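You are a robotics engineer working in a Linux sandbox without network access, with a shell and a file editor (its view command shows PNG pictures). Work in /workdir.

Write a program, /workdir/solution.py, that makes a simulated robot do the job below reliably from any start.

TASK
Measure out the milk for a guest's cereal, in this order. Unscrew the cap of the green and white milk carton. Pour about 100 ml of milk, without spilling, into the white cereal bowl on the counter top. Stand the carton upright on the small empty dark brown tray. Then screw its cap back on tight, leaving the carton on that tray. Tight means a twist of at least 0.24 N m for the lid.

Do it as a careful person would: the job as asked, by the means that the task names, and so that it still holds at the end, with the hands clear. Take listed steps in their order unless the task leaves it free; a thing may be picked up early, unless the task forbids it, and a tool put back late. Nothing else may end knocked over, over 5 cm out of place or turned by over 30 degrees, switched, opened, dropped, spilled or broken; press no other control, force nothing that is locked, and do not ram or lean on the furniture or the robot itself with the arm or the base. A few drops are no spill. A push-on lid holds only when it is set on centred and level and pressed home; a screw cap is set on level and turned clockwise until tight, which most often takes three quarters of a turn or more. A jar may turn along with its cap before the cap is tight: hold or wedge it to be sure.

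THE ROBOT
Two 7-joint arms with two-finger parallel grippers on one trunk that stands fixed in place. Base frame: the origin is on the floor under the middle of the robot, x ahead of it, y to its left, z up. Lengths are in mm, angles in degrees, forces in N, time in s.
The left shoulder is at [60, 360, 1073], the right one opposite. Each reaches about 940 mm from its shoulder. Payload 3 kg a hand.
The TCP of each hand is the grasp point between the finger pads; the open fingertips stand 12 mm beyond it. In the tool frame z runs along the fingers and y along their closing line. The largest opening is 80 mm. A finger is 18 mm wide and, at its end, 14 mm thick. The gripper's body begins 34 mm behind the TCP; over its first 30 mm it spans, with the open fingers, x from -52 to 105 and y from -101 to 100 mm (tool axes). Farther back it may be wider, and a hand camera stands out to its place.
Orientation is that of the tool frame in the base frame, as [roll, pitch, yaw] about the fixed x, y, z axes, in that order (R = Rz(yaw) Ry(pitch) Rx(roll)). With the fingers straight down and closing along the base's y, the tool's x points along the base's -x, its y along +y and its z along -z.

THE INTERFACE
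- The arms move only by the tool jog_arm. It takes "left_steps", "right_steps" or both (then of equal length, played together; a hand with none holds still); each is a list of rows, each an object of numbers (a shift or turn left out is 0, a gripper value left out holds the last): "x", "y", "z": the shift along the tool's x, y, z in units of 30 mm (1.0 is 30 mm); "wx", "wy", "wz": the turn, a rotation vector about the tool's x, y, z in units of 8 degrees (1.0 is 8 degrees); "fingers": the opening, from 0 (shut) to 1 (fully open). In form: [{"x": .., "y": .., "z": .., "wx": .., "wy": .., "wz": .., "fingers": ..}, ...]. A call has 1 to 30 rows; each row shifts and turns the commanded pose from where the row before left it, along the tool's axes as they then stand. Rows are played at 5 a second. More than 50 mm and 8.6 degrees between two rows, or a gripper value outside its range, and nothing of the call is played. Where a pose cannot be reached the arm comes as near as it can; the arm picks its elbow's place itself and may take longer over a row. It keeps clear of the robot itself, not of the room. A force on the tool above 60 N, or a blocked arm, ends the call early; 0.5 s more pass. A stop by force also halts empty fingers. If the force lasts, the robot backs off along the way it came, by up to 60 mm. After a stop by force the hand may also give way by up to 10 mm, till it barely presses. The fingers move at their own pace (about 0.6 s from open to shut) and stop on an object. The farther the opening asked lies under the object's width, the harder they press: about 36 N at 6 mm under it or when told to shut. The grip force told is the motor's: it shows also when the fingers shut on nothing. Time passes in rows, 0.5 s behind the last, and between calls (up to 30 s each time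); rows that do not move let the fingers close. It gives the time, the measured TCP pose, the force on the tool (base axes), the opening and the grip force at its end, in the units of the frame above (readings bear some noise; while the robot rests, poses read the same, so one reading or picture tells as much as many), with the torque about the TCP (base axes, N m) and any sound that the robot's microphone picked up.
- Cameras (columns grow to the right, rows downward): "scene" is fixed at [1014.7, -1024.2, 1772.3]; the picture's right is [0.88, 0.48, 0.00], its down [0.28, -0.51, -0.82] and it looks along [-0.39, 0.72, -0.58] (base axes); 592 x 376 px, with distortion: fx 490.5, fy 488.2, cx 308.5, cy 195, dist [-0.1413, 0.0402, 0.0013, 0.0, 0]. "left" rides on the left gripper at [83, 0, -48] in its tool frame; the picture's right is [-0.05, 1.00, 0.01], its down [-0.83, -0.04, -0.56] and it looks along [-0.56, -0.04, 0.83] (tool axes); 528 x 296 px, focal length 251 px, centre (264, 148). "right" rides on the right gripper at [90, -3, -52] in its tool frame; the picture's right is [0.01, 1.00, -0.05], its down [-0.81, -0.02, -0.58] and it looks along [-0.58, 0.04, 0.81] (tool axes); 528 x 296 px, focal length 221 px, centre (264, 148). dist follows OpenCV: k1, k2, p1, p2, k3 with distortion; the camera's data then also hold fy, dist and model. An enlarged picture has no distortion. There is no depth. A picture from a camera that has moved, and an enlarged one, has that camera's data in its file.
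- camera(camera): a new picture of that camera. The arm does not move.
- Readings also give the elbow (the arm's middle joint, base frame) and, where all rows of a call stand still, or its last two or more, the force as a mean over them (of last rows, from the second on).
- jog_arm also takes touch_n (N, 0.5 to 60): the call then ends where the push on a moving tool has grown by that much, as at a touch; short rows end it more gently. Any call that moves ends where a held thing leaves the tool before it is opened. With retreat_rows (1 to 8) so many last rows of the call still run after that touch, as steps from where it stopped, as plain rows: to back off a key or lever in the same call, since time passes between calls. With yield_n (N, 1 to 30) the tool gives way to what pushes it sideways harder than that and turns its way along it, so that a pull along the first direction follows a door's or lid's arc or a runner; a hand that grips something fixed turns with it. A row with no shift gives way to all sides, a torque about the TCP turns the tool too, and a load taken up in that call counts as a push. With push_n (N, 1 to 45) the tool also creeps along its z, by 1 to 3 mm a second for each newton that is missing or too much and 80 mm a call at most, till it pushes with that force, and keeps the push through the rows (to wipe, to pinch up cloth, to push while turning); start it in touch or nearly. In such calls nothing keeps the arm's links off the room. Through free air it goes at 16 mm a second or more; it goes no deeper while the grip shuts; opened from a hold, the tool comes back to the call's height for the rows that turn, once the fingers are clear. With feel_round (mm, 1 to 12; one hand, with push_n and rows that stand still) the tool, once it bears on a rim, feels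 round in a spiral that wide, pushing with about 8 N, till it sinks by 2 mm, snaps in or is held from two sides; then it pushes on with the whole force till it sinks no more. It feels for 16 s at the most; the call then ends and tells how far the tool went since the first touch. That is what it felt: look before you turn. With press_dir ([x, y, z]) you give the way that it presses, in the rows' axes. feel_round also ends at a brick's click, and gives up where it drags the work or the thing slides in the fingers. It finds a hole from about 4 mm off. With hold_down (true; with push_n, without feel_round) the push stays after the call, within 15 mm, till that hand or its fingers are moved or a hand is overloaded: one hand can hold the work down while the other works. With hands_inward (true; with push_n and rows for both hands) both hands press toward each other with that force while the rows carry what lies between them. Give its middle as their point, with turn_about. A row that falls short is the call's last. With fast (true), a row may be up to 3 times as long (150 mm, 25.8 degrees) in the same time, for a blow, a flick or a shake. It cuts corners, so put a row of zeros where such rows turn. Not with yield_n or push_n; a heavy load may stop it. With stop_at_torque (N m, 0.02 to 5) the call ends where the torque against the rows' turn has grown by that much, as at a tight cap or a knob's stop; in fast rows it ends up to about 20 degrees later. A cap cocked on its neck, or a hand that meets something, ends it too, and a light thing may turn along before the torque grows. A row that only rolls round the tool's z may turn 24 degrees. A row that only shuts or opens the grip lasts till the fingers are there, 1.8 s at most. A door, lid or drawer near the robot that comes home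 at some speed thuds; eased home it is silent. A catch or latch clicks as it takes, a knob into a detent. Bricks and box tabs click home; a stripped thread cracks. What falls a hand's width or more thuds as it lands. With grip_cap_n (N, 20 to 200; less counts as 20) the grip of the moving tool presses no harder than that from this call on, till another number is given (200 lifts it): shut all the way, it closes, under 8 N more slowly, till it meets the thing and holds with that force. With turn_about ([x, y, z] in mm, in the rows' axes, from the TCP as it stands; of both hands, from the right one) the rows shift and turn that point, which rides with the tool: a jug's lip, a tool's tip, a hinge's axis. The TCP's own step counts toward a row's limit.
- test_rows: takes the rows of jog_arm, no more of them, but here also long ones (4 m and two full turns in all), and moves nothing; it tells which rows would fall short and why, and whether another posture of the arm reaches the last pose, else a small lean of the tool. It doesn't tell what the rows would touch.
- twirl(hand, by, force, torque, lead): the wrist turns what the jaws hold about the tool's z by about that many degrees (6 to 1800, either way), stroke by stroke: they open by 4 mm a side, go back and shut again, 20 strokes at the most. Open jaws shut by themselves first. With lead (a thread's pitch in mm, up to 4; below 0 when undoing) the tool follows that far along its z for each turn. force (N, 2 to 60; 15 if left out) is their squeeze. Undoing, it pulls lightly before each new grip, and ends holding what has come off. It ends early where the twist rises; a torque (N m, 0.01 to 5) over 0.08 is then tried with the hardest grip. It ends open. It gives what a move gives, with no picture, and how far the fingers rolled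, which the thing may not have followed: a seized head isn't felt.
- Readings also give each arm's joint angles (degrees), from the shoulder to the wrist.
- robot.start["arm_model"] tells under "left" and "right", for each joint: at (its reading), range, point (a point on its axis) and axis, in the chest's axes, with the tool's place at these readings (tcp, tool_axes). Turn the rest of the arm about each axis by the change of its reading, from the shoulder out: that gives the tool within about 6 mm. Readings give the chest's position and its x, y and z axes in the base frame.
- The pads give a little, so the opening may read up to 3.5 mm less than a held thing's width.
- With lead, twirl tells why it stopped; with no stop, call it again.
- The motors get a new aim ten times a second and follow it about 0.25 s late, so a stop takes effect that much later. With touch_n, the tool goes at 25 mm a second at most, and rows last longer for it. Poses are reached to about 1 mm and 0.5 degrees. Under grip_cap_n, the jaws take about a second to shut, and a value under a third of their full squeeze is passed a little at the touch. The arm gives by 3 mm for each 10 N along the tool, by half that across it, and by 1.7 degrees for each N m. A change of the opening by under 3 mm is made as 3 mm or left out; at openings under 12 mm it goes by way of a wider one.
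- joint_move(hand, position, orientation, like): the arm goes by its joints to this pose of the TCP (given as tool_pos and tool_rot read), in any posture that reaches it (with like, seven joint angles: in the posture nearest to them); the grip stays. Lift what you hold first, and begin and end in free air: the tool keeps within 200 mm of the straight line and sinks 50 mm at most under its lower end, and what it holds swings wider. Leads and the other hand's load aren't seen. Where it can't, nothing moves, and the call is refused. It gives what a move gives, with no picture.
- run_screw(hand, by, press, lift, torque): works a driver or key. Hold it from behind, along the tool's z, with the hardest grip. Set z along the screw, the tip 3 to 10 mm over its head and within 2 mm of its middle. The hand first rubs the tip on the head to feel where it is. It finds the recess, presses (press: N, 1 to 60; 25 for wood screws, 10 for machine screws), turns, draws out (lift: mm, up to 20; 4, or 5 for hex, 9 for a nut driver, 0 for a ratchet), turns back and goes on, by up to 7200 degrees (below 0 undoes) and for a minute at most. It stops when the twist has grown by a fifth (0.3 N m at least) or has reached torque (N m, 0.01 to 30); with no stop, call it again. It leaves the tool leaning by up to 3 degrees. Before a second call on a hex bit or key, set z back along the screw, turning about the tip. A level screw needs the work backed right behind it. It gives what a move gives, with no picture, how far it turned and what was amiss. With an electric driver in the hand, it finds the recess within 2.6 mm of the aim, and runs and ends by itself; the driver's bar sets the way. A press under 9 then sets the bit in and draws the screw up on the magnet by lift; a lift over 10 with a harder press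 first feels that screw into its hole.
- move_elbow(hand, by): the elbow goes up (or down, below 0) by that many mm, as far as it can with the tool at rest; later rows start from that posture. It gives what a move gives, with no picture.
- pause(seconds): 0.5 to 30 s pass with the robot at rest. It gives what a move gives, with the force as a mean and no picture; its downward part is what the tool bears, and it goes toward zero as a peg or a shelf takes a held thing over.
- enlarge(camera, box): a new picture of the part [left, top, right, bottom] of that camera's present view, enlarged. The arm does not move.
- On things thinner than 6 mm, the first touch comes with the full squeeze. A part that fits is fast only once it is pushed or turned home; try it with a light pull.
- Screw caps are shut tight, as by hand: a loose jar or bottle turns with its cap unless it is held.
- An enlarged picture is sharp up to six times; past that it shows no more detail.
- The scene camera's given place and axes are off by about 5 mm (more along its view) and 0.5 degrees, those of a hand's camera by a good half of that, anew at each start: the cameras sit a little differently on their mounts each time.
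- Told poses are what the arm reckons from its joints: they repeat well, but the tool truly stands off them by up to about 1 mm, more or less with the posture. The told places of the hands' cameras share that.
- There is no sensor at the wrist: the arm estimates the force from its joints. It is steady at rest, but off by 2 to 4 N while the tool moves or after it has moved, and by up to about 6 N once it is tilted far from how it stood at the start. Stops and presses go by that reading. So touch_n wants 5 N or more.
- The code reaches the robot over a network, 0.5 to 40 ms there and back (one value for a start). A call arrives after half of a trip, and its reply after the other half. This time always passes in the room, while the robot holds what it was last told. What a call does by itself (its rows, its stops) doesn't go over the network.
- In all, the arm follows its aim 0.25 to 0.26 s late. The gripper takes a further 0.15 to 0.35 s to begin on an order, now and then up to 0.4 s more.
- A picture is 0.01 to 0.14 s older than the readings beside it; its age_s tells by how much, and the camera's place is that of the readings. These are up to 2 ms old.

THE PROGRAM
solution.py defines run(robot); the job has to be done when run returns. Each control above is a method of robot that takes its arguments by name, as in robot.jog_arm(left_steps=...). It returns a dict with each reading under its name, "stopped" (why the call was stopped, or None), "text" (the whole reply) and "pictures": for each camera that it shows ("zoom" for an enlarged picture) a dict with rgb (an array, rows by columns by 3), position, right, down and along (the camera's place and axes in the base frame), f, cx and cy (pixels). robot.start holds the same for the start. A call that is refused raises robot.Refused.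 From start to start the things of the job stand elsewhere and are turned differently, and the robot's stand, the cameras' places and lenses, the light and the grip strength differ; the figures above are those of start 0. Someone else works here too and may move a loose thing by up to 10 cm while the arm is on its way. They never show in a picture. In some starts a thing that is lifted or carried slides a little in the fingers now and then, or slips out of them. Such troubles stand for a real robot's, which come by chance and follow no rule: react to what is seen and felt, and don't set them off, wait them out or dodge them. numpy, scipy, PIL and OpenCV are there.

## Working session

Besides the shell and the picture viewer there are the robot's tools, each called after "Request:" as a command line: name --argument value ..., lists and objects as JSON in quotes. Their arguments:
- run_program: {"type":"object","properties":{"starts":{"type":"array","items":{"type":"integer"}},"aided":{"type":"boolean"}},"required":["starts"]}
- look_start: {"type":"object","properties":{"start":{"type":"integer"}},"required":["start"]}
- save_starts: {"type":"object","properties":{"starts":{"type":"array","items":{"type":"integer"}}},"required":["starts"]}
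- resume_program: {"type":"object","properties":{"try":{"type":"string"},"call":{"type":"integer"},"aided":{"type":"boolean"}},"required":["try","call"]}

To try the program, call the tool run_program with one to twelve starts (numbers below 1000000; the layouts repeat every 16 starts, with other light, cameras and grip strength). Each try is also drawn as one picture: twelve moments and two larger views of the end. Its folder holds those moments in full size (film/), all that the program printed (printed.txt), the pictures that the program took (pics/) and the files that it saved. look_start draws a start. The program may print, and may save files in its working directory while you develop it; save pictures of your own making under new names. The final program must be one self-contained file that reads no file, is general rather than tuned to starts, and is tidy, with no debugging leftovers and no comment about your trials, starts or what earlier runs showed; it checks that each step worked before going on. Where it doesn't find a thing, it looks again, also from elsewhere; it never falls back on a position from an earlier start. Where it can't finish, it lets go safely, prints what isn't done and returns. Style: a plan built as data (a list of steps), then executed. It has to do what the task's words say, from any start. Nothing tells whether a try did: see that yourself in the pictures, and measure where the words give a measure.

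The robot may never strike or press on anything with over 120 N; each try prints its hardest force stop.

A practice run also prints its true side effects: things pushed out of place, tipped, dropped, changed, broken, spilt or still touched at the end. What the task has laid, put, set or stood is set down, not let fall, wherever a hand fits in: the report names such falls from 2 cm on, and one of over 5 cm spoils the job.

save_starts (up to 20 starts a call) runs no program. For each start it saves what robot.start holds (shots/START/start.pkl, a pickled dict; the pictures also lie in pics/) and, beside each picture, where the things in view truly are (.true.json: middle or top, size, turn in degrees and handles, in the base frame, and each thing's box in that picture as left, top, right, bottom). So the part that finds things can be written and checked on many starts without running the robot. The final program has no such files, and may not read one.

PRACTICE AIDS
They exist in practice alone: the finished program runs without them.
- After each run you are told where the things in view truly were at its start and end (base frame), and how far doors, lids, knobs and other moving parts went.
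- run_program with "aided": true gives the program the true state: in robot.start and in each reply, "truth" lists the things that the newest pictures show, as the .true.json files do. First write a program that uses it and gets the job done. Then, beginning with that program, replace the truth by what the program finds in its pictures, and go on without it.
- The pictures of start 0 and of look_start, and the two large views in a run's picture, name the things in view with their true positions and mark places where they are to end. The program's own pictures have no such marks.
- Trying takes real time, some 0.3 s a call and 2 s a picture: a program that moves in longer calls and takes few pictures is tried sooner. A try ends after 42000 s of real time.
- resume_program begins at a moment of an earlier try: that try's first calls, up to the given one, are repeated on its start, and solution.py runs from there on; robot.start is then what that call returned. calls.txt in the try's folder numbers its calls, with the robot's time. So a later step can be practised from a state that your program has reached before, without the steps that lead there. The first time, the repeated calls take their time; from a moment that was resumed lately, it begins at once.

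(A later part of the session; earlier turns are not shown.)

```bash
cd /workdir; ls dev runs; wc -l dev/*.py; cat dev/build.sh
```

```text
dev:
a_geom.py
b_milk.py
b_pic.py
b_see.py
build.sh
c_arm.py
d_plan.py
dbg.py
e1.py
e2.py
e3.py
e4.py
e5.py
e_job.py
env.py
exlib.py
kin.py
logs.py
mk.sh
mont.py
ortho.py
study1.py
t_plan.py
t_see.py
x_dry.py

runs:
002_start0
003_start0
004_start0
005_start0
006_start1
006_start15
006_start2
006_start6
  106 dev/a_geom.py
   53 dev/b_milk.py
   49 dev/b_pic.py
  259 dev/b_see.py
  214 dev/c_arm.py
  199 dev/d_plan.py
   20 dev/dbg.py
   26 dev/e1.py
   13 dev/e2.py
   32 dev/e3.py
   21 dev/e4.py
   62 dev/e5.py
  346 dev/e_job.py
   27 dev/env.py
   58 dev/exlib.py
   74 dev/kin.py
   12 dev/logs.py
   16 dev/mont.py
    9 dev/ortho.py
   19 dev/study1.py
   18 dev/t_plan.py
   19 dev/t_see.py
    4 dev/x_dry.py
 1656 total
#!/bin/bash
# build.sh [extra dev files...]
cd /workdir/dev; cat a_geom.py b_pic.py b_see.py b_milk.py c_arm.py d_plan.py e_job.py "$@" > ../solution.py; python3 -c "exec(open('/workdir/solution.py').read())"
```

```bash
cd /workdir/dev; cat a_geom.py b_pic.py b_see.py
```

```text
import copy
import itertools
import math
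from collections import namedtuple

import cv2
import numpy as np
from scipy import ndimage, optimize
from scipy.spatial.transform import Rotation

# --------------------------------------------------------------------------
# Shapes (mm). Every place and height is measured anew; these give the forms.
# --------------------------------------------------------------------------

CARTON_HALF = 33.2          # half the carton's width
TOP_HEIGHT = 223.0          # its flat green top, over its foot
NECK_HEIGHT = 233.5
CAP_RIM = 226.3             # lower edge of the cap when it is tight
COLLAR_RADIUS = 15.7
NECK_RADIUS = 10.9
CAP_RADIUS = 13.5
CAP_HEIGHT = 10.0
BOWL_RADIUS = 67.5
BOWL_HEIGHT = 56.0
TRAY_HALF = np.array([85.0, 55.0])
TRAY_HEIGHT = 12.0

UP = np.array([0.0, 0.0, 1.0])

Carton = namedtuple("Carton", "foot yaw")       # middle of its underside
Bowl = namedtuple("Bowl", "rim radius")         # middle of its rim
Tray = namedtuple("Tray", "middle yaw")         # at the height of its rim


class Failure(Exception):
    """A step could not be done."""


# --------------------------------------------------------------------------
# Geometry. A pose is a pair: position and rotation matrix.
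# --------------------------------------------------------------------------

def unit(vector):
    return np.asarray(vector, float) / np.linalg.norm(vector)


def heading(yaw):
    return np.array([math.cos(math.radians(yaw)), math.sin(math.radians(yaw)), 0.0])


def bearing(vector):
    return math.degrees(math.atan2(vector[1], vector[0]))


def wrap(angle, period=360.0):
    return (angle + period / 2) % period - period / 2


def level_distance(a, b):
    return np.linalg.norm((np.asarray(a) - b)[..., :2], axis=-1)


def at_height(point, z):
    return np.array([point[0], point[1], z], float)


def turn(axis, angle):
    x, y, z = axis
    c, s = math.cos(math.radians(angle)), math.sin(math.radians(angle))
    k = 1.0 - c
    return np.array([[c + x * x * k, x * y * k - z * s, x * z * k + y * s],
                     [x * y * k + z * s, c + y * y * k, y * z * k - x * s],
                     [x * z * k - y * s, y * z * k + x * s, c + z * z * k]])


def rotation_vector(rot):
    return Rotation.from_matrix(rot).as_rotvec(degrees=True)


def fingers_down(yaw):
    """Tool pointing down, its camera looking along the heading yaw."""
    return turn(UP, yaw) @ np.diag([-1.0, 1.0, -1.0])


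def fingers_level(yaw):
    """Tool pointing along the heading yaw, its camera on top."""
    return np.column_stack([UP, heading(yaw - 90), heading(yaw)])


def between(start, end, step, step_angle, eased=False):
    """Poses on the straight way from start (left out) to end."""
    shift, spin = end[0] - start[0], rotation_vector(end[1] @ start[1].T)
    length = max(np.linalg.norm(shift) / step, np.linalg.norm(spin) / step_angle)
    count = max(1, math.ceil(length * (math.pi / 2 if eased else 1.0)))
    parts = np.arange(1, count + 1) / count
    if eased:
        parts = (1 - np.cos(np.pi * parts)) / 2
    return [(start[0] + part * shift,
             Rotation.from_rotvec(part * spin, degrees=True).as_matrix() @ start[1]) for part in parts]


def circle(centre, radius, count=36):
    angles = np.arange(count) * 2 * np.pi / count
    return centre + radius * np.column_stack([np.cos(angles), np.sin(angles), 0 * angles])


# --------------------------------------------------------------------------
# Seeing
# --------------------------------------------------------------------------

class Picture:
    """A hand camera's picture with the camera's place."""

    def __init__(self, data):
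        self.rgb = np.asarray(data["rgb"], np.float32)
        self.position = np.array(data["position"], float)
        self.axes = np.array([data["right"], data["down"], data["along"]], float)
        self.focal = np.array([data["f"], data.get("fy", data["f"])], float)
        self.centre = np.array([data["cx"], data["cy"]], float) - 0.5
        self.size = np.array(self.rgb.shape[1::-1])

    def seen_from(self, pose):
        """The same picture with its camera given in the axes of the pose."""
        other = copy.copy(self)
        other.position, other.axes = pose[1].T @ (self.position - pose[0]), self.axes @ pose[1]
        return other

    def pixels(self, points):
        local = (np.asarray(points, float) - self.position) @ self.axes.T
        return self.centre + self.focal * local[..., :2] / np.maximum(local[..., 2:], 1.0)

    def on_level(self, pixels, z):
        """Where the rays through the pixels meet the level z."""
        slopes = (np.asarray(pixels, float) - self.centre) / self.focal
        rays = slopes @ self.axes[:2] + self.axes[2]
        return self.position + rays * (z - self.position[2]) / np.minimum(rays[..., 2:], -1e-3)

    def shows(self, points, border=0):
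        pixels = self.pixels(points)
        return np.all((pixels >= border) & (pixels <= self.size - 1 - border), axis=-1)

    def scale_at(self, point):
        """Pixels per mm at the point."""
        return self.focal[0] / max((point - self.position) @ self.axes[2], 1.0)

    def box_round(self, point, reach):
        half = self.size / 2 * np.clip(2 * reach * self.scale_at(point) / self.size[1], 1 / 6, 1)
        middle = np.clip(self.pixels(point), half, self.size - half)
        return [int(round(edge)) for edge in np.r_[middle - half, middle + half]]

    def sample(self, layer, points):
        pixels = self.pixels(points)
        return ndimage.map_coordinates(layer, [pixels[..., 1], pixels[..., 0]], order=1, mode="nearest")


def brightness(picture):
    return np.log(picture.rgb.mean(axis=2) + 12)


def balanced(picture):
    """The colours with the cast of the light taken out."""
    rgb = picture.rgb
    most, least = rgb.max(axis=2), rgb.min(axis=2)
    pale = (least > 0.7 * most) & (most < 250) & (most > 0.8 * np.median(most))
    grey = np.median(rgb[pale], axis=0) if pale.sum() > 500 else np.ones(3)
    return cv2.GaussianBlur(rgb * (grey.mean() / grey).astype(np.float32), (0, 0), 0.8)


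def greenness(picture):
    red, green, blue = cv2.split(balanced(picture))
    return np.clip(((green - np.maximum(red, blue)) / (green + 20) - 0.06) / 0.14, 0, 1)


def grid(*axes):
    return np.array(list(itertools.product(*axes)), float)


def climb(score, start, steps):
    """The arguments near start that give the highest score, and that score."""
    start = np.asarray(start, float)
    result = optimize.minimize(lambda x: -score(x), start, method="Nelder-Mead", options=dict(
        initial_simplex=np.vstack([start, start + np.diag(steps)]), xatol=0.05, fatol=1e-3))
    return result.x, -result.fun


def find_lens_error(picture, gap):
    """How far the camera stands off its told place, from the finger pads in a picture in tool axes."""
    face, tip, root, seam = 9.0, 8.3, -7.0, 9.3
    layer = cv2.GaussianBlur(brightness(picture), (0, 0), 0.35 * picture.scale_at(np.zeros(3)))

    def on_pads(across, along):
        return grid([face], [sign * (gap / 2 + y) for sign in (-1, 1) for y in across], along)

    def score(errors):
        def rise(before, after):
            return (picture.sample(layer, after - errors[..., None, :])
                    - picture.sample(layer, before - errors[..., None, :]))

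        along, pad, finger = np.linspace(root + 1, tip - 1, 7), (3, 5, 7), (2, 4, 6, 8, 10.5, 11.7, 13)
        seams = rise(on_pads([seam - 0.5], along), on_pads([seam + 0.5], along))
        tips = np.abs(rise(on_pads(finger, [tip - 0.5]), on_pads(finger, [tip + 0.5])))
        roots = rise(on_pads(pad, [root - 0.5]), on_pads(pad, [root + 0.5]))
        return (2 * np.tanh(seams).mean(axis=-1) + np.tanh(tips).mean(axis=-1) + np.tanh(roots).mean(axis=-1)
                - 0.002 * (errors ** 2).sum(axis=-1))

    errors = grid(*[np.arange(-8, 8.1, 0.8)] * 3)
    return climb(score, errors[score(errors).argmax()], [0.5] * 3)[0]


class Edges:
    """How a layer of a picture changes across given lines in space."""

    def __init__(self, picture, layer, near, blur):
        self.picture = picture
        sigma = max(0.7, blur * picture.scale_at(near))
        soft = cv2.GaussianBlur(layer.astype(np.float32), (0, 0), sigma) * 2.5 * sigma
        self.down, self.right = np.gradient(soft)

    def steps(self, line):
        """For each piece of the line: the layer's step across it, and along it."""
        middles = (line[..., 1:, :] + line[..., :-1, :]) / 2
        run = np.diff(self.picture.pixels(line), axis=-2)
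        run *= (self.picture.shows(middles, 2) / (np.linalg.norm(run, axis=-1) + 1e-6))[..., None]
        right, down = self.picture.sample(self.right, middles), self.picture.sample(self.down, middles)
        return right * run[..., 1] - down * run[..., 0], right * run[..., 0] + down * run[..., 1]

    def inward(self, line):
        """For each piece of a line that runs anticlockwise round a patch: the step up into the patch."""
        return self.steps(line)[0]

    def alignment(self, line, faint):
        """For each piece: 1 if an edge well over faint runs along it, -1 if one runs across it."""
        across, along = self.steps(line)
        return (across ** 2 - 9 * along ** 2) / (across ** 2 + 9 * along ** 2 + faint ** 2)


def arc(centre, radius, facing, span, pieces=16):
    angles = np.radians(facing + np.linspace(-span / 2, span / 2, pieces + 1))
    return centre + radius * np.column_stack([np.cos(angles), np.sin(angles), 0 * angles])


def top_outline(carton, eye):
    """The outline of the carton's green top with its two bands and two flaps, as seen from eye."""
    along, sides = np.linspace(-0.9, 0.9, 13), []
    for side in range(4):
        out, across = heading(carton.yaw + 90 * side), heading(carton.yaw + 90 * side + 90)
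        middle = carton.foot + TOP_HEIGHT * UP + CARTON_HALF * out
        hang = np.full_like(along, 6.7) if side % 2 else 33 * (1 - np.abs(along))
        facing = (eye - middle) @ out > 0
        sides.append(middle + CARTON_HALF * along[:, None] * across - facing * hang[:, None] * UP)
    return np.array(sides)


def spout_match(edges, foot, capped):
    """How well the white collar with the cap or the bare neck on it fits a picture's greenness."""
    facing = bearing(edges.picture.position - foot)
    collar = -edges.inward(arc(foot + (TOP_HEIGHT + 0.6) * UP, COLLAR_RADIUS, facing, 180 if capped else 240))
    if capped:
        upper = edges.inward(arc(foot + CAP_RIM * UP, CAP_RADIUS, facing, 150))
    else:
        upper = -edges.inward(arc(foot + NECK_HEIGHT * UP, NECK_RADIUS, facing + 180, 120))
    return (collar.mean() + upper.mean()) / 2


def fit_carton(pictures, guess, capped, blurs=(4.0, 2.0, 0.8)):
    """The upright carton near the guess that fits the pictures best, and the share of its outline seen.

    Its height is taken from the pictures only if there are several.
    """
    layers = [greenness(picture) for picture in pictures]
    free = np.array([1, 1, len(pictures) > 1, 1.0])

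    def changed(change):
        return Carton(guess.foot + (free * change)[:3], guess.yaw + change[3])

    def outlines(carton):
        return np.array([edges.inward(top_outline(carton, edges.picture.position)).ravel() for edges in views])

    def score(change):
        carton = changed(change)
        spouts = [spout_match(edges, carton.foot, capped) for edges in views if blur < 1]
        return outlines(carton).mean(axis=1).sum() + sum(spouts)

    for blur in blurs:
        views = [Edges(picture, layer, guess.foot + TOP_HEIGHT * UP, blur) for picture, layer in zip(pictures, layers)]
        guess = changed(climb(score, np.zeros(4), [blur, blur, blur, 2 * blur])[0])
    views = [Edges(picture, layer, guess.foot + TOP_HEIGHT * UP, 2.0) for picture, layer in zip(pictures, layers)]
    return guess, (outlines(guess) > 0.25).mean(axis=1).min()


def green_patches(picture, least):
    """Middle (pixels) and area of each green patch of at least so many pixels."""
    _, _, stats, middles = cv2.connectedComponentsWithStats((greenness(picture) > 0.5).astype(np.uint8))
    return [(middle, area) for middle, area in zip(middles[1:], stats[1:, cv2.CC_STAT_AREA]) if area >= least]


def find_carton(pictures, capped, height=None):
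    """The upright carton that all pictures show, or None. Without the height of its foot it takes two."""
    first, guesses = pictures[0], []
    levels = [height] if height is not None else first.position[2] - TOP_HEIGHT - np.arange(150, 600, 12)
    layers = [greenness(picture) for picture in pictures]
    for middle, area in green_patches(first, 250):
        for level in levels:
            top = first.on_level(middle, level + TOP_HEIGHT - 5)
            if not 0.35 < area / (2 * CARTON_HALF * first.scale_at(top)) ** 2 < 2.0:
                continue
            views = [Edges(picture, layer, top, 6.0) for picture, layer in zip(pictures, layers)]
            for yaw in range(0, 180, 15):
                carton = Carton(at_height(top, level), float(yaw))
                match = sum(edges.inward(top_outline(carton, edges.picture.position)).mean() for edges in views)
                guesses.append((match, carton))
    guesses = [carton for _, carton in sorted(guesses, key=lambda entry: -entry[0])[:3]]
    guesses += [carton._replace(yaw=carton.yaw + 90) for carton in guesses[:1]]
    carton, match = max((fit_carton(pictures, guess, capped) for guess in guesses),
                        key=lambda fit: fit[1], default=(None, 0))
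    find_carton.match = match
    return carton if match > 0.65 else None


class TopView:
    """A picture laid out on a level: rows run along x, columns along y."""

    CELL = 3.0

    def __init__(self, picture, z):
        xs, ys = np.arange(200, 1150, self.CELL), np.arange(-850, 850, self.CELL)
        self.points = np.stack(np.broadcast_arrays(xs[:, None], ys[None, :], z), axis=-1)
        middle = picture.on_level(picture.size / 2, z)
        layer = cv2.GaussianBlur(brightness(picture), (0, 0), max(0.6, 1.2 * picture.scale_at(middle)))
        along_x, along_y = np.gradient(picture.sample(layer, self.points))
        self.slope = (along_x + 1j * along_y) * picture.shows(self.points, 4)

    def match(self, field, outline, weights):
        """At every cell: the mean of field times weights (both complex) along the outline laid round it."""
        half = int(np.abs(outline).max() / self.CELL) + 4
        kernel = np.zeros((2 * half + 1, 2 * half + 1), complex)
        np.add.at(kernel, tuple(np.round(outline[:, :2] / self.CELL).astype(int).T + half), weights / len(weights))
        return sum(cv2.filter2D(part(field).astype(np.float32), -1, cv2.GaussianBlur(part(kernel).copy(), (0, 0), 0.7))
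                   for part in (np.real, np.imag))

    def peaks(self, score, count):
        rows, columns = np.nonzero((score == ndimage.maximum_filter(score, 15)) & (score > 0.05))
        best = np.argsort(-score[rows, columns])[:count]
        return list(zip(rows[best], columns[best]))


def colours_at(picture, points):
    rgb = balanced(picture)
    return np.stack([picture.sample(rgb[..., channel], points) for channel in range(3)], axis=-1)


def tray_outline(tray, grown=0.0):
    half, corner = TRAY_HALF + grown, 14.0
    sides = [np.column_stack([np.full(11, half[side % 2]), np.linspace(-1, 1, 11) * (half[1 - side % 2] - corner),
                              np.zeros(11)]) @ turn(UP, tray.yaw + 90 * side).T for side in range(4)]
    return tray.middle + np.array(sides)


def is_brown(picture, tray):
    inside = np.median(colours_at(picture, tray_outline(tray, -25).reshape(-1, 3)), axis=0)
    around = np.percentile(colours_at(picture, tray_outline(tray, 20).reshape(-1, 3))[:, 1], 70)
    return inside[0] > 1.12 * inside[1:].max() + 1 and inside[1] < 0.65 * around


def find_tray(picture, counter):
    """The small dark brown tray and how well it fits, or None and 0."""
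    view = TopView(picture, counter + TRAY_HEIGHT)
    field = view.slope / (np.abs(view.slope) + 0.15)
    yaws, scores, fits = np.arange(0.0, 180, 5), [], [(None, 0.0)]
    for yaw in yaws:
        outward = np.repeat(np.exp(1j * np.radians(yaw + 90 * np.arange(4))), 11)
        scores.append(view.match(field, tray_outline(Tray(np.zeros(3), yaw)).reshape(-1, 3), outward))
    best_yaw = yaws[np.argmax(scores, axis=0)]
    for cell in view.peaks(np.max(scores, axis=0), 6):
        def placed(numbers):
            return Tray(at_height(numbers, counter + TRAY_HEIGHT), numbers[2])

        numbers = np.r_[view.points[cell][:2], best_yaw[cell]]
        if is_brown(picture, placed(numbers)):
            edges = Edges(picture, -brightness(picture), view.points[cell], 1.5)
            numbers, match = climb(lambda x: np.tanh(2 * edges.inward(tray_outline(placed(x)))).mean(), numbers, [2] * 3)
            fits.append((placed(numbers), match) if match > 0.68 else fits[0])
    return max(fits, key=lambda fit: fit[1])


def is_white(picture, middle):
    inside = colours_at(picture, np.vstack([circle(middle, part * BOWL_RADIUS) for part in (0.3, 0.6, 0.85)]))
    around = np.percentile(colours_at(picture, circle(middle, 1.5 * BOWL_RADIUS))[:, 1], 70)
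    return np.median(inside[:, 1]) > 0.55 * around and np.median(inside.min(axis=1) / (inside.max(axis=1) + 1)) > 0.8


def find_bowl(picture, counter):
    """The white bowl and how well it fits, or None and 0."""
    z = counter + BOWL_HEIGHT
    view = TopView(picture, z)
    field = view.slope ** 2 / (np.abs(view.slope) ** 2 + 0.02 ** 2)
    ring = circle(np.zeros(3), BOWL_RADIUS, 120)
    fits = [(None, 0.0)]
    for cell in view.peaks(view.match(field, ring, ((ring[:, 0] + 1j * ring[:, 1]) / BOWL_RADIUS) ** 2), 8):
        def rim(numbers):
            return arc(at_height(numbers, z), BOWL_RADIUS + 2 * math.tanh(numbers[2] / 2), 0, 360, 60)

        if is_white(picture, view.points[cell]):
            numbers = at_height(view.points[cell], 0)
            for blur in (1.5, 0.7):
                edges = Edges(picture, brightness(picture), view.points[cell], blur)
                numbers, _ = climb(lambda x: np.tanh(np.abs(edges.inward(rim(x))) / 0.08).mean(), numbers, [blur] * 3)
            middle = at_height(numbers, z)
            fits.append((Bowl(middle, level_distance(rim(numbers)[0], middle)), edges.alignment(rim(numbers), 0.02).mean()))
    find_bowl.all = fits
    bowl, match = max(fits, key=lambda fit: fit[1])
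    return (bowl, match) if match > 0.45 else (None, 0.0)
```

```bash
cd /workdir/dev; cat b_milk.py c_arm.py d_plan.py
```

```text
# --------------------------------------------------------------------------
# The milk
# --------------------------------------------------------------------------

PORTION = 100.0             # ml
MILK_WEIGHT = 0.0101        # N a ml
EMPTY_WEIGHT = 0.3          # N, carton and cap
INSIDE_HALF = 32.0
BORE_RADIUS = 9.3
ROW_TIME = 0.2
POUR_HEAD = 9.0             # mm of milk over the lip: a stream that neither dribbles nor shoots

CAPACITY = (2 * INSIDE_HALF) ** 2 * (TOP_HEIGHT - 2) / 1000
INSIDE = grid(*[(np.arange(count) + 0.5) / count * (high - low) + low for low, high, count in (
    (-INSIDE_HALF, INSIDE_HALF, 24), (-INSIDE_HALF, INSIDE_HALF, 7), (1, TOP_HEIGHT - 1, 25))])


def head(volume, tilt):
    """How high the milk stands over the lip of the tipped carton (mm)."""
    up = turn(heading(POUR_SKEW + 90), -tilt) @ UP
    lip = NECK_HEIGHT * up[2] - BORE_RADIUS * math.sin(math.radians(tilt))
    return np.quantile(INSIDE @ up, np.clip(volume / CAPACITY, 0, 0.99)) - lip


def tilt_for(volume, wanted_head):
    return optimize.brentq(lambda tilt: head(volume, tilt) - wanted_head, 0, 130, xtol=0.01)


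def outflow(over_lip):
    """ml a second through the round neck, which acts as a weir."""
    return 0.5 * max(over_lip, 0.0) ** 2


def poured_by(volume, tilts):
    """What runs out (ml) while the carton goes through the tilts, one a row."""
    left = volume
    for tilt in np.interp(np.arange(0.125, len(tilts) - 1, 0.25), np.arange(len(tilts)), tilts):
        left -= outflow(head(left, tilt)) * ROW_TIME / 4
    return volume - left


def pouring_tilts(volume, amount, rest):
    """Tilts, one a row, from the tilt rest and back to it, that pour out the amount in a steady stream."""
    def tilts(over_lip):
        brink, first = tilt_for(volume, -5), tilt_for(volume, over_lip)
        steady = np.linspace(first, tilt_for(volume - 0.85 * amount, over_lip), rows + 1)
        back = np.linspace(steady[-1], rest, math.ceil((steady[-1] - rest) / 8) + 1)
        return np.r_[np.linspace(rest, brink, 5)[:-1], np.linspace(brink, first, 4)[:-1], steady, back[1:]]

    rows = max(1, round(0.85 * amount / outflow(POUR_HEAD) / ROW_TIME))
    return tilts(optimize.brentq(lambda over: poured_by(volume, tilts(over)) - amount, -2, 18, xtol=0.02))


# --------------------------------------------------------------------------
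# The arms
# --------------------------------------------------------------------------

# Balls (x, y, z, radius) round the gripper, its camera and the wrist, in tool axes.
HAND_BALLS = np.array([[0, y, -64, 32] for y in (-74, -37, 0, 37, 74)] + [
    [88, 0, -56, 22], [55, 0, -90, 12], [0, 0, -122, 48], [-55, 0, -125, 32],
    [0, 0, -185, 48], [0, 0, -235, 48], [0, -45, -8, 18], [0, 45, -8, 18]], float)
STRAIGHT_ELBOW = 27.0       # reading of the elbow joint at the arm's longest reach


class ArmModel:
    """Kinematics of one arm and the room that it takes."""

    def __init__(self, start, name):
        model = start["arm_model"][name]
        chest, origin = np.array(start["chest axes"], float).T, np.array(start["chest position"], float)
        self.rest = np.array(model["at"], float)
        self.low, self.high = np.array(model["range"], float).T
        self.low[3] = STRAIGHT_ELBOW
        self.points = np.array(model["point"]) @ chest.T + origin
        self.axes = np.array([unit(chest @ axis) for axis in model["axis"]])
        self.tcp = chest @ model["tcp"] + origin
        self.rot = Rotation.from_matrix(chest @ np.array(model["tool_axes"]).T).as_matrix()
        self.shoulder = self.points[0]

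    def forward(self, joints):
        """Tool position and rotation, and each joint's point and axis."""
        rot, shift = np.eye(3), np.zeros(3)
        points, axes = np.empty((7, 3)), np.empty((7, 3))
        for i in range(7):
            points[i], axes[i] = rot @ self.points[i] + shift, rot @ self.axes[i]
            rot = rot @ turn(self.axes[i].tolist(), joints[i] - self.rest[i])
            shift = points[i] - rot @ self.points[i]
        return rot @ self.tcp + shift, rot @ self.rot, points, axes

    def solve(self, pose, joints, rounds=12):
        """The posture near joints that gives the pose, or None."""
        for _ in range(rounds):
            pos, rot, points, axes = self.forward(joints)
            error = np.r_[(pose[0] - pos) / 300, np.radians(rotation_vector(pose[1] @ rot.T))]
            if np.abs(error).max() < 4e-3:
                return joints
            jacobian = np.vstack([np.cross(axes, pos - points).T / 300, axes.T])
            step = np.degrees(jacobian.T @ np.linalg.solve(jacobian @ jacobian.T + 1e-3 * np.eye(6), error))
            joints = np.clip(joints + step * min(1.0, 25 / np.abs(step).max()), self.low, self.high)
        return None

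    def track(self, joints, poses):
        """The postures met on straight moves through the poses, or None."""
        here, postures = self.forward(joints)[:2], []
        for pose in poses:
            for via in between(here, pose, 60, 15):
                joints = self.solve(via, joints)
                if joints is None:
                    return None
                postures.append(joints)
            here = pose
        return postures

    def slack(self, joints):
        """Degrees to the nearest joint limit."""
        return np.minimum(joints - self.low, self.high - joints).min()

    def balls(self, joints):
        pos, rot, points, axes = self.forward(joints)
        shoulder, elbow, wrist = points[0], points[3], points[4]
        back = axes[4] * np.sign(axes[4] @ (elbow - wrist))
        links = [(wrist, 55), (wrist + 75 * axes[5], 55), (wrist + 85 * axes[5] + 90 * back, 35),
                 (wrist + 70 * axes[5] + 170 * back, 35), (wrist + 240 * back, 60), (wrist + 320 * back, 60),
                 (elbow + 50 * axes[3], 60), (elbow - 50 * axes[3], 60),
                 (0.3 * shoulder + 0.7 * points[2], 62), (0.6 * shoulder + 0.4 * points[2], 62)]
        return np.vstack([hand_balls((pos, rot)), [np.r_[centre, radius] for centre, radius in links]])


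def hand_balls(pose):
    return np.column_stack([HAND_BALLS[:, :3] @ pose[1].T + pose[0], HAND_BALLS[:, 3]])


def ball_gap(some, others):
    distances = np.linalg.norm(some[:, None, :3] - others[None, :, :3], axis=2)
    return (distances - some[:, None, 3] - others[None, :, 3]).min()


class Link:
    """Passes calls to the robot and keeps its newest readings."""

    def __init__(self, robot):
        self.robot = robot
        self.readings = dict(robot.start)

    def call(self, control, **arguments):
        try:
            reply = getattr(self.robot, control)(**arguments)
        except self.robot.Refused as refusal:
            raise Failure(f"{control} was refused: {refusal}") from refusal
        self.readings.update(reply)
        return reply

    @property
    def time(self):
        return self.readings["time"]


class Arm:
    """One arm with its gripper and camera."""

    def __init__(self, link, name):
        self.link, self.name = link, name
        self.model = ArmModel(link.readings, name)
        self.side = np.sign(self.model.shoulder[1])
        self.lens = Picture(link.readings["pictures"][name]).seen_from(self.pose)
        self.lens_error = np.zeros(3)

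    def reading(self, what):
        return np.array(self.link.readings[f"{self.name}_{what}"], float)

    @property
    def pose(self):
        return self.reading("tool_pos"), Rotation.from_euler("xyz", self.reading("tool_rot"), True).as_matrix()

    @property
    def joints(self):
        return self.reading("joint angles")

    @property
    def gap(self):
        return float(self.reading("finger_gap"))

    def jog(self, rows, **options):
        """Plays rows; gives the reason if they were stopped."""
        for first in range(0, len(rows), 30):
            reply = self.link.call("jog_arm", **{f"{self.name}_steps": rows[first:first + 30]}, **options)
            if reply["stopped"]:
                return reply["stopped"]
        return None

    def follow(self, poses, **options):
        """Moves through the poses, one row each; gives the reason if stopped."""
        rows, (pos, rot) = [], self.pose
        for next_pos, next_rot in poses:
            numbers = np.r_[rot.T @ (next_pos - pos) / 30, rotation_vector(rot.T @ next_rot) / 8]
            rows.append(dict(zip(("x", "y", "z", "wx", "wy", "wz"), numbers.tolist())))
            pos, rot = next_pos, next_rot
        return self.jog(rows, **options)

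    def is_at(self, pose, tolerance=6.0):
        pos, rot = self.pose
        return np.linalg.norm(pose[0] - pos) < tolerance and np.linalg.norm(rotation_vector(pose[1] @ rot.T)) < 3

    def go(self, *poses, step=45.0, step_angle=8.0, eased=False):
        """Straight moves through free air, which have to arrive."""
        way = [self.pose]
        for pose in poses:
            way += between(way[-1], pose, step, step_angle, eased)
        stopped = self.follow(way[1:])
        if not self.is_at(way[-1]):
            raise Failure(f"the {self.name} hand did not arrive ({stopped or 'out of reach'})")

    def shift(self, by, **pace):
        pos, rot = self.pose
        self.go((pos + by, rot), **pace)

    def feel(self, pose, force, step=4.0):
        """Moves slowly toward the pose; tells whether something was touched."""
        return bool(self.follow(between(self.pose, pose, step, 3.0), touch_n=force))

    def swing(self, pose, joints):
        """Goes to the pose by the joints, ending in a posture like the given one."""
        pitch = math.asin(np.clip(-pose[1][2, 0], -1, 1))
        yaw = math.atan2(pose[1][1, 0], pose[1][0, 0])
        rest = Rotation.from_euler("yz", [pitch, yaw]).as_matrix().T @ pose[1]
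        angles = np.degrees([math.atan2(rest[2, 1], rest[1, 1]), pitch, yaw])
        self.link.call("joint_move", hand=self.name, position=pose[0].tolist(),
                       orientation=angles.tolist(), like=joints.tolist())
        if not self.is_at(pose):
            raise Failure(f"the {self.name} arm did not get into its posture")

    def set_gap(self, width):
        self.jog([{"fingers": width / 80}])

    def grip(self, force):
        """Shuts the fingers with that force and gives the width of what they hold."""
        self.jog([{"fingers": 0}, {}, {}], grip_cap_n=force)
        return self.gap

    def load(self, seconds=1.0):
        """What the resting hand bears (N), with the offset left by its last move."""
        self.link.call("pause", seconds=seconds)
        return -self.reading("ft_force")[2]

    def corrected(self, data):
        picture = Picture(data)
        picture.position = picture.position + self.pose[1] @ self.lens_error
        return picture

    def picture(self):
        return self.corrected(self.link.call("camera", camera=self.name)["pictures"][self.name])

    def close_up(self, point, reach):
        """An enlarged picture of all within reach (mm) of the point."""
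        pos, rot = self.pose
        box = self.lens.box_round(rot.T @ (point - pos) - self.lens_error, reach)
        return self.corrected(self.link.call("enlarge", camera=self.name, box=box)["pictures"]["zoom"])

    def looking(self, eye, target, raised=8.0):
        """The pose with the camera at eye and the target so many degrees over the picture's middle."""
        along = unit(target - eye)
        right = unit(np.cross(UP, along))
        along = turn(right, -raised) @ along
        rot = Rotation.from_matrix(np.column_stack([right, np.cross(along, right), along]) @ self.lens.axes)
        return eye - rot.apply(self.lens.position), rot.as_matrix()


# --------------------------------------------------------------------------
# Choosing poses
# --------------------------------------------------------------------------

GRIP_HEIGHT = 122.0         # the carton is held this far over its foot ...
GRIP_SHORT = 6.0            # ... and this far short of its middle, clear of the palm
STAND_OFF = 85.0            # where the approach to it begins
SWING_HEIGHT = 400.0        # over the counter; postures are changed up there
CAP_GRIP = 234.0            # TCP over the carton's foot when the cap is held
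HOVER = 45.0                # over that, where the cap or neck is looked at
CARRY_HEIGHT = 30.0         # the carried carton's foot over the counter
POUR_SKEW = 15.0            # tipping a little forward, too, lifts the gripper's end clear of the bowl
LIP_SHORT = 12.0            # the lip stays this far short of the bowl's middle
EASY = 25.0                 # slack (degrees) and clearance (mm) that count as ample

Grip = namedtuple("Grip", "ease yaw posture holding")
Pour = namedtuple("Pour", "ease yaw side way holding")
Stand = namedtuple("Stand", "ease yaw way")


def grip_pose(foot, yaw, back=0.0, up=0.0):
    return foot + (GRIP_HEIGHT + up) * UP - (GRIP_SHORT + back) * heading(yaw), fingers_level(yaw)


def carton_balls(foot, axis=UP):
    return np.array([np.r_[foot + height * axis, 48.0] for height in (40, 90, 140, 190)])


def laden_balls(model, postures):
    """The balls of an arm and the carton that it holds, in all these postures."""
    balls = []
    for posture in postures:
        pos, rot = model.forward(posture)[:2]
        balls += [model.balls(posture), carton_balls(pos + rot @ [-GRIP_HEIGHT, 0, GRIP_SHORT], rot[:, 0])]
    return np.vstack(balls)


def bowl_gap(balls, bowl):
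    """Least distance from the balls to the cylinder round the bowl."""
    out = np.maximum(level_distance(balls[:, :3], bowl.rim) - bowl.radius - 2, 0)
    return (np.hypot(out, np.maximum(balls[:, 2] - bowl.rim[2], 0)) - balls[:, 3]).min()


def tray_gap(point, tray):
    local = (turn(UP, -tray.yaw) @ (point - tray.middle))[:2]
    return np.linalg.norm(np.maximum(np.abs(local) - TRAY_HALF, 0))


def rate(model, joints, poses, counter, bowl, others=None):
    """How easy the moves are (least slack or clearance; 0 or less: not possible), and the last posture."""
    postures = model.track(joints, poses)
    if postures is None:
        return -1.0, joints
    ease = EASY
    for posture in postures:
        balls = model.balls(posture)
        ease = min(ease, model.slack(posture), 4 * ((balls[:, 2] - balls[:, 3]).min() - counter),
                   4 * bowl_gap(balls, bowl), EASY if others is None else ball_gap(balls, others))
    return ease, postures[-1]


def grips(model, carton, bowl):
    """The ways to take the carton from the side that faces the other arm, the easiest first."""
    found = []
    outward = bearing(carton.foot - model.shoulder)
    sense = np.sign(model.axes[0][2])
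    for yaw in carton.yaw + 90.0 * np.arange(4):
        slant = wrap(yaw - outward)
        if not 15 < slant * np.sign(model.shoulder[1]) < 125:
            continue
        for swivel in (0, 25, 50):
            seed = np.array([sense * outward + swivel, 20, -swivel, 125, -100, 75, -25])
            holding = model.solve(grip_pose(carton.foot, yaw), seed, 40)
            if holding is None:
                continue
            way = [grip_pose(carton.foot, yaw), grip_pose(carton.foot, yaw, STAND_OFF),
                   grip_pose(carton.foot, yaw, STAND_OFF, SWING_HEIGHT - GRIP_HEIGHT)]
            ease, posture = rate(model, holding, way, carton.foot[2], bowl)
            if ease > 3:
                found.append(Grip(ease + 0.05 * model.slack(holding), outward + slant, posture, holding))
    return sorted(found, key=lambda grip: -grip.ease)


def box_edges(low, high):
    """Points along the edges of a box."""
    points = grid(*np.linspace(low, high, 15).T)
    return points[(np.isclose(points, low) | np.isclose(points, high)).sum(axis=1) >= 2]


# The gripper's body, its fingers, its camera and the held carton, in tool axes.
POURING_SHAPE = np.vstack([
    box_edges([-24, -101, -95], [24, 101, -34]), box_edges([-11, -60, -34], [11, 60, 12]),
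    box_edges([68, -20, -75], [108, 20, -36]),
    box_edges([-GRIP_HEIGHT - 10, -35, GRIP_SHORT - 35], [TOP_HEIGHT - GRIP_HEIGHT, 35, GRIP_SHORT + 35])])
NECK_IN_HAND = np.array([NECK_HEIGHT - GRIP_HEIGHT, 0.0, GRIP_SHORT])


def pour_pose(bowl, counter, yaw, side, tilt):
    """The hand's lowest safe pose with the carton tipped toward its left (side 1) or right (-1).

    The lip is over the bowl from 50 degrees of tilt on.
    """
    def tipped(angle):
        return turn(heading(toward + 90), angle) @ fingers_level(yaw)

    toward = yaw + side * (90 - POUR_SKEW)
    lip = bowl.rim - (LIP_SHORT + np.interp(tilt, [0, 50], [50, 0])) * heading(toward)
    pos = at_height(lip - tipped(max(tilt, 50)) @ NECK_IN_HAND, 0)
    points = pos + POURING_SHAPE @ tipped(tilt).T
    outside = level_distance(points, bowl.rim) - bowl.radius
    floor = np.interp(outside, [6, 22], [bowl.rim[2] + 9, counter + 14])
    carried = counter + GRIP_HEIGHT + CARRY_HEIGHT - tilt
    return at_height(pos, max(carried, (floor - points[:, 2]).max())), tipped(tilt)


def carry_way(start, end, bowl):
    """Poses that take the upright carton from start to end, round the bowl."""
    way = []
    for pos, rot in between(start, end, 20, 5):
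        away = at_height(pos - bowl.rim, 0)
        lack = bowl.radius + 70 - np.linalg.norm(away)
        way.append((pos + max(lack, 0) * unit(away), rot))
    return way[:-1] + [end]


def pours(model, joints, counter, bowl):
    """The ways to pour from the robot's side of the bowl, the best first."""
    found = []
    start = model.forward(joints)[:2]
    held_yaw = bearing(start[1][:, 2])
    for side in (1, -1):
        for slant in range(-60, 61, 15):
            yaw = held_yaw + wrap(bearing(bowl.rim) + slant - (90 - POUR_SKEW) * side - held_yaw)
            if abs(yaw - held_yaw) > 110:
                continue
            tilts = [pour_pose(bowl, counter, yaw, side, tilt) for tilt in (0, 25, 50, 75, 95)]
            way = carry_way((at_height(start[0], tilts[0][0][2]), start[1]), tilts[0], bowl)
            ease, holding = rate(model, joints, way[::-3][::-1], counter, bowl)
            if ease > 3:
                ease = min(ease, rate(model, holding, tilts[1:], counter, bowl)[0])
            if ease > 3:
                found.append(Pour(ease + 0.05 * slant * side, yaw, side, way, holding))
    return sorted(found, key=lambda pour: -pour.ease)


def cap_posture(model, foot):
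    """The posture of an arm that hovers over a carton standing at foot, or None."""
    pose = foot + (CAP_GRIP + HOVER) * UP, fingers_down(bearing(foot - model.shoulder))
    postures = model.track(model.rest, [pose])
    return postures[-1] if postures and model.slack(postures[-1]) > 14 else None


def stands(model, joints, counter, bowl, tray, capper_model):
    """The ways to bring the carton over the tray that leave room for the other arm, the best first."""
    found = []
    start = model.forward(joints)[:2]
    held_yaw, foot = bearing(start[1][:, 2]), at_height(tray.middle, counter)
    capping = cap_posture(capper_model, foot)
    if capping is None:
        return found
    for change in range(-105, 106, 15):
        yaw = held_yaw + change
        if abs(wrap(yaw - bearing(foot))) > 75:
            continue
        way = carry_way(start, grip_pose(foot, yaw, up=start[0][2] - counter - GRIP_HEIGHT), bowl)
        ease, over = rate(model, joints, way[::-3][::-1], counter, bowl)
        if ease > 3:
            leaving = [grip_pose(foot, yaw), grip_pose(foot, yaw, STAND_OFF)]
            ease = min(ease, rate(model, over, leaving, counter, bowl, capper_model.balls(capping))[0])
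        if ease > 3:
            found.append(Stand(ease - 0.05 * abs(wrap(yaw - bearing(foot))), yaw, way))
    return sorted(found, key=lambda stand: -stand.ease)


def sight_gap(eye, points, balls):
    """Least distance from the balls to the lines of sight from the eye to the points."""
    parts = np.linspace(0, 1, 25)[:, None, None]
    along = (eye + parts * (points - eye)).reshape(-1, 3)
    return ball_gap(np.column_stack([along, np.zeros(len(along))]), balls)


def watching_pose(arm, bowl, passing, staying):
    """A pose that looks steeply into the bowl, clear of the balls passing and not blocked by those staying."""
    found = []
    inside = circle(bowl.rim - 25 * UP, 0.8 * bowl.radius, 8)
    for slant, out, up in itertools.product(range(-60, 61, 15), (170, 220, 270, 330, 400), (280, 350)):
        eye = bowl.rim + out * heading(bearing(arm.model.shoulder - bowl.rim) + slant) + up * UP
        if level_distance(eye, 0) > level_distance(bowl.rim, 0):
            continue
        pose = arm.looking(eye, bowl.rim, 12)
        postures = arm.model.track(arm.joints, [pose])
        if postures is None or arm.model.slack(postures[-1]) < 12:
            continue
        if ball_gap(arm.model.balls(postures[-1]), passing) > 30:
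            blocked = max(0.0, 5 - sight_gap(eye, inside, staying))
            found.append((min(math.degrees(math.atan2(up, out)), 60) - blocked, pose))
    return max(found, key=lambda entry: entry[0])[1] if found else None
```

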